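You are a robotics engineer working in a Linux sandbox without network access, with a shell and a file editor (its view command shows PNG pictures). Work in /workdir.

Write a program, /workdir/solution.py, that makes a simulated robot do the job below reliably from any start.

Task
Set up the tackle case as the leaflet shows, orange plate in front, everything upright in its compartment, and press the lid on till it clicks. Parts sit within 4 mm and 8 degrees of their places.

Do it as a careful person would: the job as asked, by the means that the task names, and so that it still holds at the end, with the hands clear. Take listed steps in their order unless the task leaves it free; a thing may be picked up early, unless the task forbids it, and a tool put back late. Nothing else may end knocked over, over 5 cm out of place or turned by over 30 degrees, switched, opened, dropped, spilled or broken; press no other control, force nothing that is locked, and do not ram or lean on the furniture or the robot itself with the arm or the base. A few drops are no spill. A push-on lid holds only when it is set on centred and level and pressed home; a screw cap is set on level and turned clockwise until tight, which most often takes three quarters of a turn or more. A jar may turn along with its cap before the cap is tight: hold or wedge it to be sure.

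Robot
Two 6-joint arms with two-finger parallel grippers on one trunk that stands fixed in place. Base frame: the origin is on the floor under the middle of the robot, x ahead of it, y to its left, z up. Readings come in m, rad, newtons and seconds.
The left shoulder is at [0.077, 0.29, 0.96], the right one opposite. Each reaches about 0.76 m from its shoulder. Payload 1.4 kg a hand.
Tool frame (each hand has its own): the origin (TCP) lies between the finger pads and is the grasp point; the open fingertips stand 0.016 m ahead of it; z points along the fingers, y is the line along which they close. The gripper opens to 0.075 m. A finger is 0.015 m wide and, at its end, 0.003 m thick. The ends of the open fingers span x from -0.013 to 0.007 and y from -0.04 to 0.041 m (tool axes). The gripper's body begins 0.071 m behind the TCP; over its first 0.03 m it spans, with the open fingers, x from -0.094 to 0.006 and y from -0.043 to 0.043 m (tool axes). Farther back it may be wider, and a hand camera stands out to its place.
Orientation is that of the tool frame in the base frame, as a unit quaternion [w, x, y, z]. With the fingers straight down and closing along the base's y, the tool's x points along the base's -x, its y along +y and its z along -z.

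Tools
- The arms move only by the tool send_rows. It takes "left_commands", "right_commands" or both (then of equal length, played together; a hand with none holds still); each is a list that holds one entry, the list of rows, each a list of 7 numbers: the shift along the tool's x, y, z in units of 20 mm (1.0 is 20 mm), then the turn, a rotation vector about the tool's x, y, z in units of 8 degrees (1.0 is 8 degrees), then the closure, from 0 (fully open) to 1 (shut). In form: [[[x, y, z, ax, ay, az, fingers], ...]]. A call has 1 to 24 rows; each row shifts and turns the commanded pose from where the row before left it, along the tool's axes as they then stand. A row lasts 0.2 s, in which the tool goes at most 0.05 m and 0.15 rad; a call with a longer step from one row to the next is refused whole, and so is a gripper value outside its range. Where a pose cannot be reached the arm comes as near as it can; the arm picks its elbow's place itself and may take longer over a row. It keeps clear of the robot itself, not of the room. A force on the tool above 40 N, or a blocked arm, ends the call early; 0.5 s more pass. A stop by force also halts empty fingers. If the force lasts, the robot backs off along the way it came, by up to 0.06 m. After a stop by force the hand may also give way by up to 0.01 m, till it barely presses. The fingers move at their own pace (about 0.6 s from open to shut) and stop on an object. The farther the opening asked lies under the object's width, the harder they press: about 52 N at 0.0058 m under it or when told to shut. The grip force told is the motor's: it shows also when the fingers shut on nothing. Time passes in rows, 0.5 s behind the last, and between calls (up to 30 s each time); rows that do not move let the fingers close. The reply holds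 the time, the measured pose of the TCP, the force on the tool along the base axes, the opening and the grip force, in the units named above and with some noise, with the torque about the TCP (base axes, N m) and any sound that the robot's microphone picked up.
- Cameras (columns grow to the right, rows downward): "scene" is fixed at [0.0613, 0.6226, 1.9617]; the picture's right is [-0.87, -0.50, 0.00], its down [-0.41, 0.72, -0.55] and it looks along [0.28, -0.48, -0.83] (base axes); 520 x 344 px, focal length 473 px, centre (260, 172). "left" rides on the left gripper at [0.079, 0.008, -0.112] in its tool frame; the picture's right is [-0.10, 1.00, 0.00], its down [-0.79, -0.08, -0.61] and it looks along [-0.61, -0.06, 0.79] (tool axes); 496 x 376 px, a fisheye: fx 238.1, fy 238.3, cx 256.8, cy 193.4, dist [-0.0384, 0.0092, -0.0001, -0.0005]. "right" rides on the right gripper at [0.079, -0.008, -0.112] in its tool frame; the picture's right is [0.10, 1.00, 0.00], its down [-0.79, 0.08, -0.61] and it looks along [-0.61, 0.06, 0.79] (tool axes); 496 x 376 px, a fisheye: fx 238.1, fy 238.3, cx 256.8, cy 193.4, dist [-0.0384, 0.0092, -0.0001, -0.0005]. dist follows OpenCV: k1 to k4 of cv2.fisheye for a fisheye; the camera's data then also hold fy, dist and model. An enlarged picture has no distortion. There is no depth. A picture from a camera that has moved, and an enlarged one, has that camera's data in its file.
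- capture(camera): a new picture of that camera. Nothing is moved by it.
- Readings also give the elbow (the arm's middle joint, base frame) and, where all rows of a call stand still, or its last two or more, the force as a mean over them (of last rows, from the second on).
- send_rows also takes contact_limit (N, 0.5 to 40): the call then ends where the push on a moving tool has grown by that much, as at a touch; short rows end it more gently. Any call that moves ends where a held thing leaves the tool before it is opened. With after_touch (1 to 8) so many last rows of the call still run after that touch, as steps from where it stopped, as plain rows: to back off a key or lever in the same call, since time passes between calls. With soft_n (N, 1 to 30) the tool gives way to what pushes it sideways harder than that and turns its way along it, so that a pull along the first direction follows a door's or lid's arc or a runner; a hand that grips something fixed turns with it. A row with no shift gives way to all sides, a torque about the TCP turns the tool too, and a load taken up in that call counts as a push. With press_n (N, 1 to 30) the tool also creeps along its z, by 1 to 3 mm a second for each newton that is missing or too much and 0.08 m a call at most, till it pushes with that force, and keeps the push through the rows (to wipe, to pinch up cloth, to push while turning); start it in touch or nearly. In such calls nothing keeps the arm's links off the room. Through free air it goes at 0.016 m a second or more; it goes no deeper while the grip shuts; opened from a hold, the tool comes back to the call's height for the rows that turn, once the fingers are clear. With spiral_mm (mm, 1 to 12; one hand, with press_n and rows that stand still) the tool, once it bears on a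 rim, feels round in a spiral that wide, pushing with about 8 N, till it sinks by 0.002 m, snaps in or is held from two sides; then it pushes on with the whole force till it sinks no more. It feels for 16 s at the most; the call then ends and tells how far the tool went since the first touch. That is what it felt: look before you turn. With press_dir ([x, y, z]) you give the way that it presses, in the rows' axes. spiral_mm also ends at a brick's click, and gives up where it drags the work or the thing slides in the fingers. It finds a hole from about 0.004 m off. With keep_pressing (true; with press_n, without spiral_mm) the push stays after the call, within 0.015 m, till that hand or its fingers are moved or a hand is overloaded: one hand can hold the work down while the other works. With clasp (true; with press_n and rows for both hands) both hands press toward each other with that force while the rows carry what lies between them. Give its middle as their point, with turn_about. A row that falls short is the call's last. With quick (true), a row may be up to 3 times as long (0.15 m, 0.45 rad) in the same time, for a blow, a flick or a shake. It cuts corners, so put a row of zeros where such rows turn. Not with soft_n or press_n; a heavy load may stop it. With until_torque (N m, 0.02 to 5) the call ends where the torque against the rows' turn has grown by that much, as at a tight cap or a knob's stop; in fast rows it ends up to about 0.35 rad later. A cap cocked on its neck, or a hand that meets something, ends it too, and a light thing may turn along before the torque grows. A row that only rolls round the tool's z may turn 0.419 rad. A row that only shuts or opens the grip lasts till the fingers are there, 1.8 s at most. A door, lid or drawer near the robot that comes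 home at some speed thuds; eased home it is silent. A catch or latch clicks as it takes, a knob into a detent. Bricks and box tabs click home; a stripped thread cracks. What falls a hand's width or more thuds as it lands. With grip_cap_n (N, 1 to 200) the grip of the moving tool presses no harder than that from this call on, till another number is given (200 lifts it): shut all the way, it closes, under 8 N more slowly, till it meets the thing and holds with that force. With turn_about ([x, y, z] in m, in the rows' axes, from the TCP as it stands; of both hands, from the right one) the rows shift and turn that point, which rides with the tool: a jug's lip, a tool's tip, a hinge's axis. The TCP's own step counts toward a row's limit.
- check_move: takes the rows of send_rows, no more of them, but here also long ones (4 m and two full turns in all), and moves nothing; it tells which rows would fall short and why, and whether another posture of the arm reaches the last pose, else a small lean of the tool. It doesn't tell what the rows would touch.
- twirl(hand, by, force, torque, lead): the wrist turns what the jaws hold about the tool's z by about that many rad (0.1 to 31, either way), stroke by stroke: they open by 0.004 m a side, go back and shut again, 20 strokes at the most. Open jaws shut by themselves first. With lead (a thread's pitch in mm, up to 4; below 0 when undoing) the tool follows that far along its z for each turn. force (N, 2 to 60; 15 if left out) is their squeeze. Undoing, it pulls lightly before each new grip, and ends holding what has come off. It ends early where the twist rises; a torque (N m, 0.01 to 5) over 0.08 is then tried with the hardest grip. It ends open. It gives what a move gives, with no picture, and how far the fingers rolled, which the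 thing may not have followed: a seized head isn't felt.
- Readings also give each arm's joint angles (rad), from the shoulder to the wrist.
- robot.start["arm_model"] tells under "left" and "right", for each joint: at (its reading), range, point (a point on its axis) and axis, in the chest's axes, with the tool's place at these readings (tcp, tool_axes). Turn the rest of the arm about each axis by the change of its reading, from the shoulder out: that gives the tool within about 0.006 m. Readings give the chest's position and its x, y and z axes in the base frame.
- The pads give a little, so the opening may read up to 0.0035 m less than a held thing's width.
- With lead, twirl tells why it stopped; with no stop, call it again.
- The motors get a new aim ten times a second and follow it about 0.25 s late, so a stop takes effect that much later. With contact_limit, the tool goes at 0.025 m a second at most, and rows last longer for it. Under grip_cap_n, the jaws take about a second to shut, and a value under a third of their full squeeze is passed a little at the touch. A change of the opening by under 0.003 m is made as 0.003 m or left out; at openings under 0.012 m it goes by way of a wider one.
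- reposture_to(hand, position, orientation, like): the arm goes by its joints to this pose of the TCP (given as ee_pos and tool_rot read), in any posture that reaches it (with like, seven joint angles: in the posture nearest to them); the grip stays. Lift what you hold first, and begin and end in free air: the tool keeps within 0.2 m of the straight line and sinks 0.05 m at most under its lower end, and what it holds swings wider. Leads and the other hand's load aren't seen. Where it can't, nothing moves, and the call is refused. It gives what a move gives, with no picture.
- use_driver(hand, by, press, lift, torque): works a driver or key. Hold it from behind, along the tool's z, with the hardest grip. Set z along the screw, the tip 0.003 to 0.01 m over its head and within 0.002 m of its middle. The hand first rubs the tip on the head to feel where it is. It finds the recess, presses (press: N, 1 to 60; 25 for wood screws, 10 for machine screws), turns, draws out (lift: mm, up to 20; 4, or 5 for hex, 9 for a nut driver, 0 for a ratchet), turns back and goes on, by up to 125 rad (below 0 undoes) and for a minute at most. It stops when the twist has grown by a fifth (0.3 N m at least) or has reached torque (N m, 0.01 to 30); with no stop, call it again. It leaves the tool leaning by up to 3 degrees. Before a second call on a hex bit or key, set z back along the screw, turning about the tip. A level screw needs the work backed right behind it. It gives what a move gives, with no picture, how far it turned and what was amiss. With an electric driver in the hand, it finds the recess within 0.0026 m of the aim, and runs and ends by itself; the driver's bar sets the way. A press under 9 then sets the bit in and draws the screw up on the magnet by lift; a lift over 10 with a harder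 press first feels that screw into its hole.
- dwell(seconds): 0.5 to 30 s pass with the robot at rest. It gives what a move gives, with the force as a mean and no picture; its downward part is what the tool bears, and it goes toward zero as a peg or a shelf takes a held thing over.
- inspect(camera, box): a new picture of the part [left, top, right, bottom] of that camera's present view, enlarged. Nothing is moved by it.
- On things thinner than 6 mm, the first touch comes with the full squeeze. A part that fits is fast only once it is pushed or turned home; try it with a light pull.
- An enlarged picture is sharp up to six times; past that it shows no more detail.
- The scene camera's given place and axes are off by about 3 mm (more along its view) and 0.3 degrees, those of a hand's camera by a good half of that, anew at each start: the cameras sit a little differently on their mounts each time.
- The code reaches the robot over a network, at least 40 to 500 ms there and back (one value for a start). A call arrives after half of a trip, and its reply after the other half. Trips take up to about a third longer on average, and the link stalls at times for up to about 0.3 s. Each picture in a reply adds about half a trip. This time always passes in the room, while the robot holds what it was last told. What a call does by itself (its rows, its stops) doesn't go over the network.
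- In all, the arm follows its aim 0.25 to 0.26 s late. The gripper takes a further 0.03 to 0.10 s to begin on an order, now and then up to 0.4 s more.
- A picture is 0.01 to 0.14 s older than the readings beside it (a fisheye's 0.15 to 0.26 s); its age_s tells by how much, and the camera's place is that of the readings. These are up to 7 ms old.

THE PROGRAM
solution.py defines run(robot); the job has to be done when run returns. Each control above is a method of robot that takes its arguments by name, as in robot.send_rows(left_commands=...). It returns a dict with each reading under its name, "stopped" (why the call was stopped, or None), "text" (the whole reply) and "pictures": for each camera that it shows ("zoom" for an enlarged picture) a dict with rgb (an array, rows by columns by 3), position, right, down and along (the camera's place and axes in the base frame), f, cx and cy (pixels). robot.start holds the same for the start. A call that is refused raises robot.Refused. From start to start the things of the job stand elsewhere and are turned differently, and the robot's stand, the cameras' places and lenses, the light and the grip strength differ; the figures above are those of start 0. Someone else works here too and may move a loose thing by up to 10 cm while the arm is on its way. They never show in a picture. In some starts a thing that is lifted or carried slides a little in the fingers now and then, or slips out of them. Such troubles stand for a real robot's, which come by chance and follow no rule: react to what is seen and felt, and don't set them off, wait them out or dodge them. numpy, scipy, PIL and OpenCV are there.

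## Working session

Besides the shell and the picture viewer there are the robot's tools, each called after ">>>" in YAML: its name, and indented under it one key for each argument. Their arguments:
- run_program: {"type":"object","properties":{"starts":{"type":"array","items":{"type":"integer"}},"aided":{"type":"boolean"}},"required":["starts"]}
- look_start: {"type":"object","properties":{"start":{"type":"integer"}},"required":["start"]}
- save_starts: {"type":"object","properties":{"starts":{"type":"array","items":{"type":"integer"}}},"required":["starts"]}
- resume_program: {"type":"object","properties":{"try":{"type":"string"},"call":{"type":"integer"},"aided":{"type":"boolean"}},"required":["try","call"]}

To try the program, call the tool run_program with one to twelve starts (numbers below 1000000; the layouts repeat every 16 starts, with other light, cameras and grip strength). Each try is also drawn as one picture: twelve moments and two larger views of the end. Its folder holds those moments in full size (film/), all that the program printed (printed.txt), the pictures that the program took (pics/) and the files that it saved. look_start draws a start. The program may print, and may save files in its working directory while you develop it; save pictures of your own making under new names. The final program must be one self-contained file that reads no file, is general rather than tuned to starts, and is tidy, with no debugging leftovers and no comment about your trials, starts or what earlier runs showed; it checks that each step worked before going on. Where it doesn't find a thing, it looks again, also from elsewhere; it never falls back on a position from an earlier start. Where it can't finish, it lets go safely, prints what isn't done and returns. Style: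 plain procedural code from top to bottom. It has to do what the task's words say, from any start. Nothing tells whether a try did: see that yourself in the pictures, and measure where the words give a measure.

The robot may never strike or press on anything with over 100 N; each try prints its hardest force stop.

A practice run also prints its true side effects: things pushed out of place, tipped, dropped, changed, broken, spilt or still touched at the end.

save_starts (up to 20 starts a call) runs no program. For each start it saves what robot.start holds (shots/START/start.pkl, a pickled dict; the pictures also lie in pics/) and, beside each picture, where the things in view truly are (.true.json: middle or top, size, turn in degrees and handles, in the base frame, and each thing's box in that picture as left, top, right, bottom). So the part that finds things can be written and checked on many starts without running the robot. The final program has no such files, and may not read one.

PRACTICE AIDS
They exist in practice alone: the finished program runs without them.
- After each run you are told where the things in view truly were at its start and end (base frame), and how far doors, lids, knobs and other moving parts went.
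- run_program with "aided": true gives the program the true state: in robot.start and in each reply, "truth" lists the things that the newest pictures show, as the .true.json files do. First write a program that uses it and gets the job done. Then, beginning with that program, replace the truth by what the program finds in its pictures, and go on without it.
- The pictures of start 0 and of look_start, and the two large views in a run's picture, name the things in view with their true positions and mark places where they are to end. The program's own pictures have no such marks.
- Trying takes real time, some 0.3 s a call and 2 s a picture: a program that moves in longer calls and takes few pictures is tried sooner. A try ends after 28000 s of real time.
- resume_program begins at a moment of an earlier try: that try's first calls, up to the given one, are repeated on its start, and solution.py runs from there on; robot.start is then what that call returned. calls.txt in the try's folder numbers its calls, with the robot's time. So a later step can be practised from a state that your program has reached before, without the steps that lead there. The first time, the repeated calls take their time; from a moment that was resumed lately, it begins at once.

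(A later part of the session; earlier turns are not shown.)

```bash
cd /workdir; cat src/b_cam.py
```

```text
# ---------------------------------------------------------------- shapes

def block(x, y, z):
    return grid(x, y, z).astype(float)


def turned(*profile):
    """Points of a round body, from (radius, height) pairs."""
    return np.array([[r * np.cos(a), r * np.sin(a), z] for r, z in profile for a in np.arange(0, 360, 15) * DEG])


def mirrored(heights, *profile):
    """Points of a prism that is symmetric about x, from (x, half width) pairs."""
    return np.array([[x, side * y, z] for x, y in profile for side in (-1, 1) for z in heights])


def footprint(half, z=0.001):
    """Points spread over a level box."""
    return grid(*[np.linspace(-h, h, int(2 * h / 0.012) + 2) for h in half], [z])


def hand_parts(width):
    """The hand as convex point sets in the tool frame: two lower fingers, two upper ones, body, camera."""
    lower = [(0.006, 0.016, 0.003), (-0.005, 0.016, 0.003), (0.007, -0.024, 0.010), (-0.045, -0.024, 0.010)]
    upper = lower[2:] + [(-0.094, -0.05, 0.022), (-0.094, -0.071, 0.022), (0.007, -0.071, 0.022)]
    parts = [np.array([[x, side * (width / 2 + y), z] for x, z, thick in profile for y in (0, thick)])
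             for profile in (lower, upper) for side in (-1, 1)]
    camera = [(0.101, -0.123), (0.088, -0.106), (0.084, -0.136), (0.0, -0.11), (0.0, -0.15)]
    return parts + [block([-0.094, 0.007], [-0.045, 0.045], [-0.17, -0.068]),
                    np.array([[x, y, z] for x, z in camera for y in (-0.02, 0.02)])]


RIM, WALL, ROW, SLOT_PITCH = 0.042, 0.003, 0.061, 0.0685
CASE_HALF = np.array([0.093, 0.14])


def rim_points():
    """Points along the top of the case's walls, the walls' directions there, and each point's wall."""
    long_walls = grid(ROW * np.arange(-1.5, 2), np.linspace(-0.132, 0.132, 45))
    across = grid(ROW * np.arange(-1, 2), np.linspace(-0.024, 0.024, 11)).sum(1)
    ends = grid([WALL / 2 - CASE_HALF[1], CASE_HALF[1] - WALL / 2], across)[:, ::-1]
    wall = np.repeat(np.arange(6), [45] * 4 + [33] * 2)
    heights = RIM - 0.0008 - 0.001 * np.isin(wall, (1, 2))
    return np.c_[np.vstack([long_walls, ends]), heights], np.eye(3)[(wall < 4) * 1], wall


# ---------------------------------------------------------------- pictures

WOOD = np.array([5.13, 4.92, 4.57])


def pixels(lens, points):
    """Pixels of points in the camera's frame."""
    sideways, depth = points[..., :2], points[..., 2:]
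    if lens.get("model") != "fisheye":
        return [lens["cx"], lens["cy"]] + lens["f"] * sideways / np.maximum(depth, 1e-3)
    radius = norm(sideways, axis=-1, keepdims=True) + 1e-12
    angle = np.minimum(np.arctan2(radius, depth), 1.6)
    angle = angle * np.polyval([*lens["dist"][::-1], 1], angle ** 2)
    return [lens["cx"], lens["cy"]] + sideways / radius * angle * [lens["f"], lens["fy"]]


def project(view, points):
    return pixels(view.lens, apply(inv(view.pose), points))


def on_level(view, uv, height):
    """Where the rays through pixels meet a level plane."""
    lens = view.lens
    plane = (uv - [lens["cx"], lens["cy"]]) / [lens["f"], lens.get("fy", lens["f"])]
    if lens.get("model") == "fisheye":
        radius = angle = norm(plane, axis=-1, keepdims=True) + 1e-12
        for _ in range(4):
            angle = radius / np.polyval([*lens["dist"][::-1], 1], angle ** 2)
        plane = plane / radius * np.tan(np.minimum(angle, 1.5))
    rays = np.concatenate([plane, np.ones_like(plane[..., :1])], -1) @ view.pose[:3, :3].T
    return view.pose[:3, 3] + rays * (height - view.pose[2, 3]) / np.minimum(rays[..., 2:], -1e-3)


def sample(image, uv):
    uv = (uv - 0.5).astype(np.float32)
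    return cv2.remap(image, uv[..., 0], uv[..., 1], cv2.INTER_LINEAR, borderMode=cv2.BORDER_REPLICATE)


def cover(view, parts, margin=0):
    """Mask of the picture that convex point sets hide."""
    mask = np.zeros(view.rgb.shape[:2], np.uint8)
    for part in parts:
        edges = np.linspace(part[:, None], part[None], 5).reshape(-1, 3) if len(part) < 20 else part
        corners = np.clip(project(view, edges), -3000, 3000).astype(np.int32)
        cv2.fillConvexPoly(mask, cv2.convexHull(corners), 1)
    return cv2.dilate(mask, np.ones((2 * margin + 1,) * 2, np.uint8))


def snap(w, arm, target=None, radius=0.05):
    """A picture from a hand's camera; with a target point, an enlarged one of that radius around it."""
    if target is None:
        picture = w.robot.capture(camera=arm.hand)["pictures"][arm.hand]
    else:
        seen = apply(inv(eye_pose(w, arm)), target[None])[0]
        half = min(arm.lens["f"] * radius / norm(seen), 150)
        middle = np.clip(pixels(arm.lens, seen), half, np.array(arm.lens["rgb"].shape[1::-1]) - half)
        box = [int(v) for v in (*(middle - half), *(middle + half))]
        picture = w.robot.inspect(camera=arm.hand, box=box)["pictures"]["zoom"]
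    note_posture(w, arm, arm.q, camera_pose(picture) @ inv(arm.mount))
    view = SimpleNamespace(arm=arm, lens=picture, rgb=picture["rgb"], pose=eye_pose(w, arm), tints={})
    view.log = np.log(cv2.GaussianBlur(view.rgb.astype(np.float32), (0, 0), 0.6) + 4) - np.float32(arm.cast)
    in_the_way = []
    for each in w.arms:
        parts = hand_parts(each.width)[:5 if each is arm else 6]
        if each.held and target is None:
            parts += [apply(each.held.pose, shape) for _, shape in each.held.sort.parts if shape is not CLEAR_PLATE]
        parts = [apply(tool_pose(w, each), part) for part in parts]
        in_the_way += [part for part in parts if each is arm or apply(inv(view.pose), part)[:, 2].min() > 0.02]
    view.blind = cover(view, in_the_way, int(picture["f"] / 100))
    if target is None:
        v, u = np.indices(view.blind.shape)
        view.blind[np.hypot(u - picture["cx"], v - picture["cy"]) > 1.01 * picture["f"]] = 1
    view.case = cover(view, [apply(case_pose(w), block(*np.outer(CASE_HALF, [-1, 1]), [0, RIM]))], 2)
    view.blind[:2] = view.blind[-2:] = view.blind[:, :2] = view.blind[:, -2:] = 1
    return view


def tint(view, colour):
    """By how much each pixel passes as that colour; below zero it does not."""
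    if colour not in view.tints:
        red, green, blue = np.moveaxis(view.log, 2, 0)
        a, b = red - green, blue - green
        margins = {
            "red": lambda: [a - 0.68, b + 0.5],
            "pink": lambda: [2 * (a - 0.32), 0.78 - a, 2 * (b + 0.13), 2 * (0.3 - b), red - 4.4],
            "purple": lambda: [2 * (a - 0.06), b - 0.2],
            "blue": lambda: [2 * (-0.08 - a), b - 0.2],
            "teal": lambda: [-0.25 - a, b + 0.28, 0.28 - b],
            "green": lambda: [-0.17 - a, -0.27 - b],
            "yellow": lambda: [np.maximum(-0.62 - b, np.minimum(-0.3 - b, 3 * (0.1 - a))),
                               2 * (0.29 - 0.22 * b - a), a + 0.1],
            "orange": lambda: [2 * (a - 0.5), 2 * (a - 0.29 + 0.22 * b), -0.5 - b, red - 3.9],
            "black": lambda: [np.maximum(4.45 - red, np.minimum(4.85 - red, 2 * (b + 0.12)) - view.case),
                              2 * (0.33 - a), 2 * (a + 0.2), 2 * (0.24 - b)],
            "grey": lambda: [2 * (0.37 - np.abs(a - b)), 2 * (0.22 - np.abs(a)), red - 4.0],
            "wood": lambda: [a - 0.12, 0.34 - a, -0.22 - b, b + 0.6, red - 4.5],
        }
        view.tints[colour] = np.min(margins[colour](), 0)
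    return view.tints[colour]


def balance(w, arm):
    """Finds a camera's colour cast from the wooden table under it."""
    view = snap(w, arm)
    uv = project(view, grid(np.arange(0.38, 0.75, 0.01), np.arange(-0.55, 0.55, 0.01), [0]))[:, None]
    colours = sample(view.log, uv)[sample(view.blind, uv) == 0]
    arm.cast = np.median(colours[colours[:, 0] - colours[:, 2] > 0.3], 0) - WOOD


def table_edge(views):
    """How far ahead the table begins: there the colour along its plane turns warm and bright."""
    xs, steps = np.arange(0.2, 0.44, 0.003), []
    points = grid(xs, np.arange(-0.4, 0.41, 0.02), [0]).reshape(len(xs), -1, 3)
    for view in views:
        uv = project(view, points)
        warmth, seen = sample(view.log, uv) @ [2, 0, -1], sample(view.blind, uv) == 0
        steps.append(np.clip(warmth[3:] - warmth[:-3], -0.3, 0.3) * seen[3:] * seen[:-3])
    return xs[np.hstack(steps).sum(1).argmax() + 2]


def seat_camera(w, arm, views):
    """Finds how the camera sits on the hand, from where the open fingertips show in several pictures."""
    light = np.exp(np.median([view.log[..., 0] for view in views], 0))
    tips = np.array([[0.0052, side * (arm.width / 2 + 0.0018), 0.015] for side in (-1, 1)])
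    found = []
    for u, v in pixels(arm.lens, apply(inv(arm.mount), tips)).astype(int) - 12:
        window = light[v:v + 24, u:u + 24]
        dark, bright = np.percentile(window, 5), np.median(window[:4])
        finger = np.clip(2 * (bright - window) / max(bright - dark, 1) - 0.5, 0, 1)
        labels = ndimage.label(finger > 0.1)[0]
        finger *= labels == labels[-1, finger[-1].argmax()]
        rows = finger.sum(1) + 1e-6
        tip = finger * np.clip((14 - np.cumsum(rows)) / rows + 1, 0, 1)[:, None] + 1e-9
        found.append(np.array(ndimage.center_of_mass(tip))[::-1] + [u + 0.5, v + 0.5])

    def misses(state):
        seen = apply(inv(arm.mount @ nudge(state[:, arm.errors[MOUNT]])), tips)
        return (pixels(arm.lens, seen) - found).reshape(-1, 4)

    if np.abs(misses(w.state[None])).max() < 9:
        correct(w, misses, 0.3 ** 2 * np.eye(4))


def consensus(w, strength, reach, rates):
    """The unknowns, each of spread 1, that bring most points onto strong edges. Each point has a row of
    strengths from -reach to reach, and a row of rates at which the unknowns move it."""
    count, guesses = strength.shape[1], w.random.normal(size=(3000, 6))
    for stage in range(9):
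        blurred = ndimage.gaussian_filter1d(strength, max(count / 8 * 0.62 ** stage, 0.8), axis=1)
        blurred[:, [0, -1]] = 0
        index = np.clip(np.rint((guesses @ rates.T / reach + 1) * (count - 1) / 2).astype(int), 0, count - 1)
        score = blurred[np.arange(len(rates)), index].sum(1) * np.exp(-0.01 * (guesses ** 2).sum(1))
        best = guesses[np.argsort(-score)[:40]]
        a, b, c = best[w.random.integers(0, 40, (3, 600))]
        guesses = np.vstack([best, a + 0.6 * (b - c) + w.random.normal(size=a.shape) * 0.1 * 0.6 ** stage])
    return best[0]


# ---------------------------------------------------------------- the case as a calibration target

def rim_profiles(view, grey, T, reach):
    """Looks across each visible rim point for a bright stripe, with the case at T in the camera's frame.

    Returns the steps across (pixels), the stripe's strength there, how a nudge of the case moves each
    point across, and each point's wall.
    """
    points, along, wall = rim_points()
    uv = pixels(view.lens, apply(T, points))
    rates = np.stack([pixels(view.lens, apply(T, points + 1e-5 * e)) - uv for e in np.eye(3)], 1) / 1e-5
    normal = (rates * along[..., None]).sum(1)[:, ::-1] * [-1, 1]
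    normal /= norm(normal, axis=1, keepdims=True) + 1e-9
    rates = (rates * normal[:, None]).sum(2)
    half = np.maximum(np.abs((rates[:, :2] * along[:, 1::-1]).sum(1)) * WALL / 2, 0.7)[:, None]
    steps = np.arange(-reach, reach + 0.01, 0.25 if reach < 4 else 0.5)
    rise, fall = [sample(grey, uv[:, None] + normal[:, None] * (steps + side * (half - 0.7))[..., None])
                  - sample(grey, uv[:, None] + normal[:, None] * (steps + side * (half + 0.7))[..., None])
                  for side in (-1, 1)]
    seen = (sample(view.blind, uv[:, None])[:, 0] == 0) & (apply(T, points)[:, 2] > 0.02)
    return steps, rise[seen], fall[seen], np.c_[rates, np.cross(points, rates)][seen], wall[seen]


def fit_rim(w, view, T, spread):
    """Fits the rim of the case to a picture, from pose T in the camera's frame with that covariance.

    Returns the pose, its information matrix, and the share of each wall that agrees (nan: not in view).
    """
    grey = cv2.GaussianBlur(np.log(view.rgb[..., 1:].mean(2, dtype=np.float32) + 10), (0, 0), 0.6)
    root, J = np.linalg.cholesky(spread), rim_profiles(view, grey, T, 1)[3]
    if len(J) < 40:
        return T, np.zeros((6, 6)), np.full(6, np.nan)
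    reach = int(np.clip(2.5 * np.percentile(norm(J @ root, axis=1), 80), 5, 60))
    steps, rise, fall, J, _ = rim_profiles(view, grey, T, reach)
    stripe = np.clip(rise + fall + np.minimum(rise, fall), 0, 0.3)
    prior, start, T = inv(spread), T, T @ nudge(root @ consensus(w, stripe, reach, J @ root))
    for reach in (3.5, 2.5, 2, 1.5, 1.5):
        steps, rise, fall, J, wall = rim_profiles(view, grey, T, reach)
        peak = np.clip((rise + fall).argmax(1), 1, len(steps) - 2)
        left, top, right = np.take_along_axis(rise + fall, peak[:, None] + [-1, 0, 1], 1).T
        miss = steps[peak] + np.clip((left - right) / np.minimum(left - 2 * top + right, -1e-9), -2, 2) / 8
        trust = np.clip(top / 0.15, 0, 1) ** 2 * (np.abs(steps[peak]) < reach - 0.3)
        step = np.zeros(6)
        for _ in range(5):
            weight = 4 * trust / (1 + ((miss - J @ step) / 0.4) ** 2)
            information = J.T @ (J * weight[:, None])
            step = np.linalg.solve(information + prior, J.T @ (weight * miss) - prior @ offset(inv(start) @ T))
        T = T @ nudge(step)
    agrees = (np.abs(miss - J @ step) < 0.7) & (trust > 0.2)
    return T, information, np.array([agrees[wall == k].mean() if (wall == k).sum() > 9 else np.nan for k in range(6)])


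def best_row(w, view, fit):
    """The rows look alike, so a fit from afar is tried a row to each side as well."""
    spread = np.diag(np.repeat([0.004, 0.01], 3)) ** 2
    fits = [fit] + [fit_rim(w, view, fit[0] @ pose([shift, 0, 0]), spread) for shift in (-ROW, ROW)]
    return max(fits, key=lambda fit: np.nansum(fit[2]))


def case_misses(w, arm, T):
    """How far the case lies from pose T in the camera's frame, as a function of the filter's state."""
    return lambda state: offset(inv(eye_pose(w, arm, state) @ T) @ case_pose(w, state))


def rim_holds(shares):
    """Whether a fit is borne out by enough walls to pin the case down."""
    seen = ~np.isnan(shares)
    return seen[:4].sum() > 1 and seen[4:].any() and shares[seen].min() > 0.25 and shares[seen].mean() > 0.65


def absorb(w, view, T, information):
    """Corrects the arm's errors and the case's place from the case's pose T in the camera's frame."""
    noise = 1.5 * inv(information + np.eye(6)) + np.diag(np.repeat([0.0001, 0.0003], 3)) ** 2
    miss, H = slopes(case_misses(w, view.arm, T), w.state)
    if miss @ np.linalg.solve(H @ w.spread @ H.T + noise, miss) > 40:
        loosen_case(w, 0.01, 0.05)
    correct(w, case_misses(w, view.arm, T), noise)
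    view.pose = eye_pose(w, view.arm)


def track_case(w, view):
    """Looks for the case where it is expected. Tells whether it is there."""
    T = inv(view.pose) @ case_pose(w)
    H = slopes(case_misses(w, view.arm, T), w.state)[1]
    spread = 2 * H @ w.spread @ H.T + np.diag(np.repeat([0.0015, 0.003], 3)) ** 2
    fit = fit_rim(w, view, T, spread)
    T, information, shares = best_row(w, view, fit) if spread[0, 0] > 0.01 ** 2 else fit
    if rim_holds(shares):
        absorb(w, view, T, information)
    return rim_holds(shares)


def spot_case(w, view):
    """Looks for the case anywhere in a picture: a grey oblong with the right rim. Tells whether it is there."""
    cell = 0.006
    xs, ys = np.arange(0.2, 0.95, cell), np.arange(-0.6, 0.6, cell)
    uv = project(view, grid(xs, ys, [0.03]).reshape(len(xs), len(ys), 3))
    grey = np.where(sample(view.blind, uv) > 0, 0, np.where(sample(tint(view, "grey"), uv) > 0, 1, -1))
    span, yaws, scores = np.arange(-32, 33) * cell, w.state[CASE_STATE][2] + np.arange(-90, 90, 7.5) * DEG, []
    for yaw in yaws:
        beyond = (np.abs(grid(span, span) @ about(2, yaw)[:2, :2]) - CASE_HALF - 0.005).max(1)
        pattern = np.select([beyond < 0, beyond < 0.03], [1.0, -1.0]).reshape(65, 65)
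        scores.append(cv2.filter2D(grey.astype(np.float32), -1, pattern, borderType=cv2.BORDER_CONSTANT))
    scores, fits = np.array(scores), []
    for _ in range(3):
        k, i, j = np.unravel_index(scores.argmax(), scores.shape)
        scores[:, max(i - 20, 0):i + 20, max(j - 20, 0):j + 20] = -np.inf
        for along in (0, -0.02, 0.02):
            guess = inv(view.pose) @ flat(xs[i], ys[j], yaws[k]) @ pose([along, 0, 0])
            fits.append(fit_rim(w, view, guess, np.diag([0.01, 0.012, 0.01, 0.04, 0.04, 0.07]) ** 2))
        good = [fit for fit in fits if rim_holds(fit[2]) and np.sum(fit[2] > 0.5) >= 5]
        if good:
            T, information, _ = best_row(w, view, max(good, key=lambda fit: np.nansum(fit[2])))
            w.state[CASE_STATE] = *(view.pose @ T)[:2, 3], heading(view.pose @ T)
            loosen_case(w, 0.1, 1)
            absorb(w, view, T, information)
            return True
    return False
```

```bash
cd /workdir; ls runs | tail -15; wc -l src/*
```

```text
071_start176
071_start177
071_start178
072_start177
073_start179
073_start180
073_start181
073_start182
073_start183
073_start184
073_start185
073_start194
073_start196
073_start199
073_start200
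   382 src/a_base.py
   324 src/b_cam.py
   372 src/c_things.py
   385 src/d_plan.py
   828 src/e_work.py
  2291 total
```

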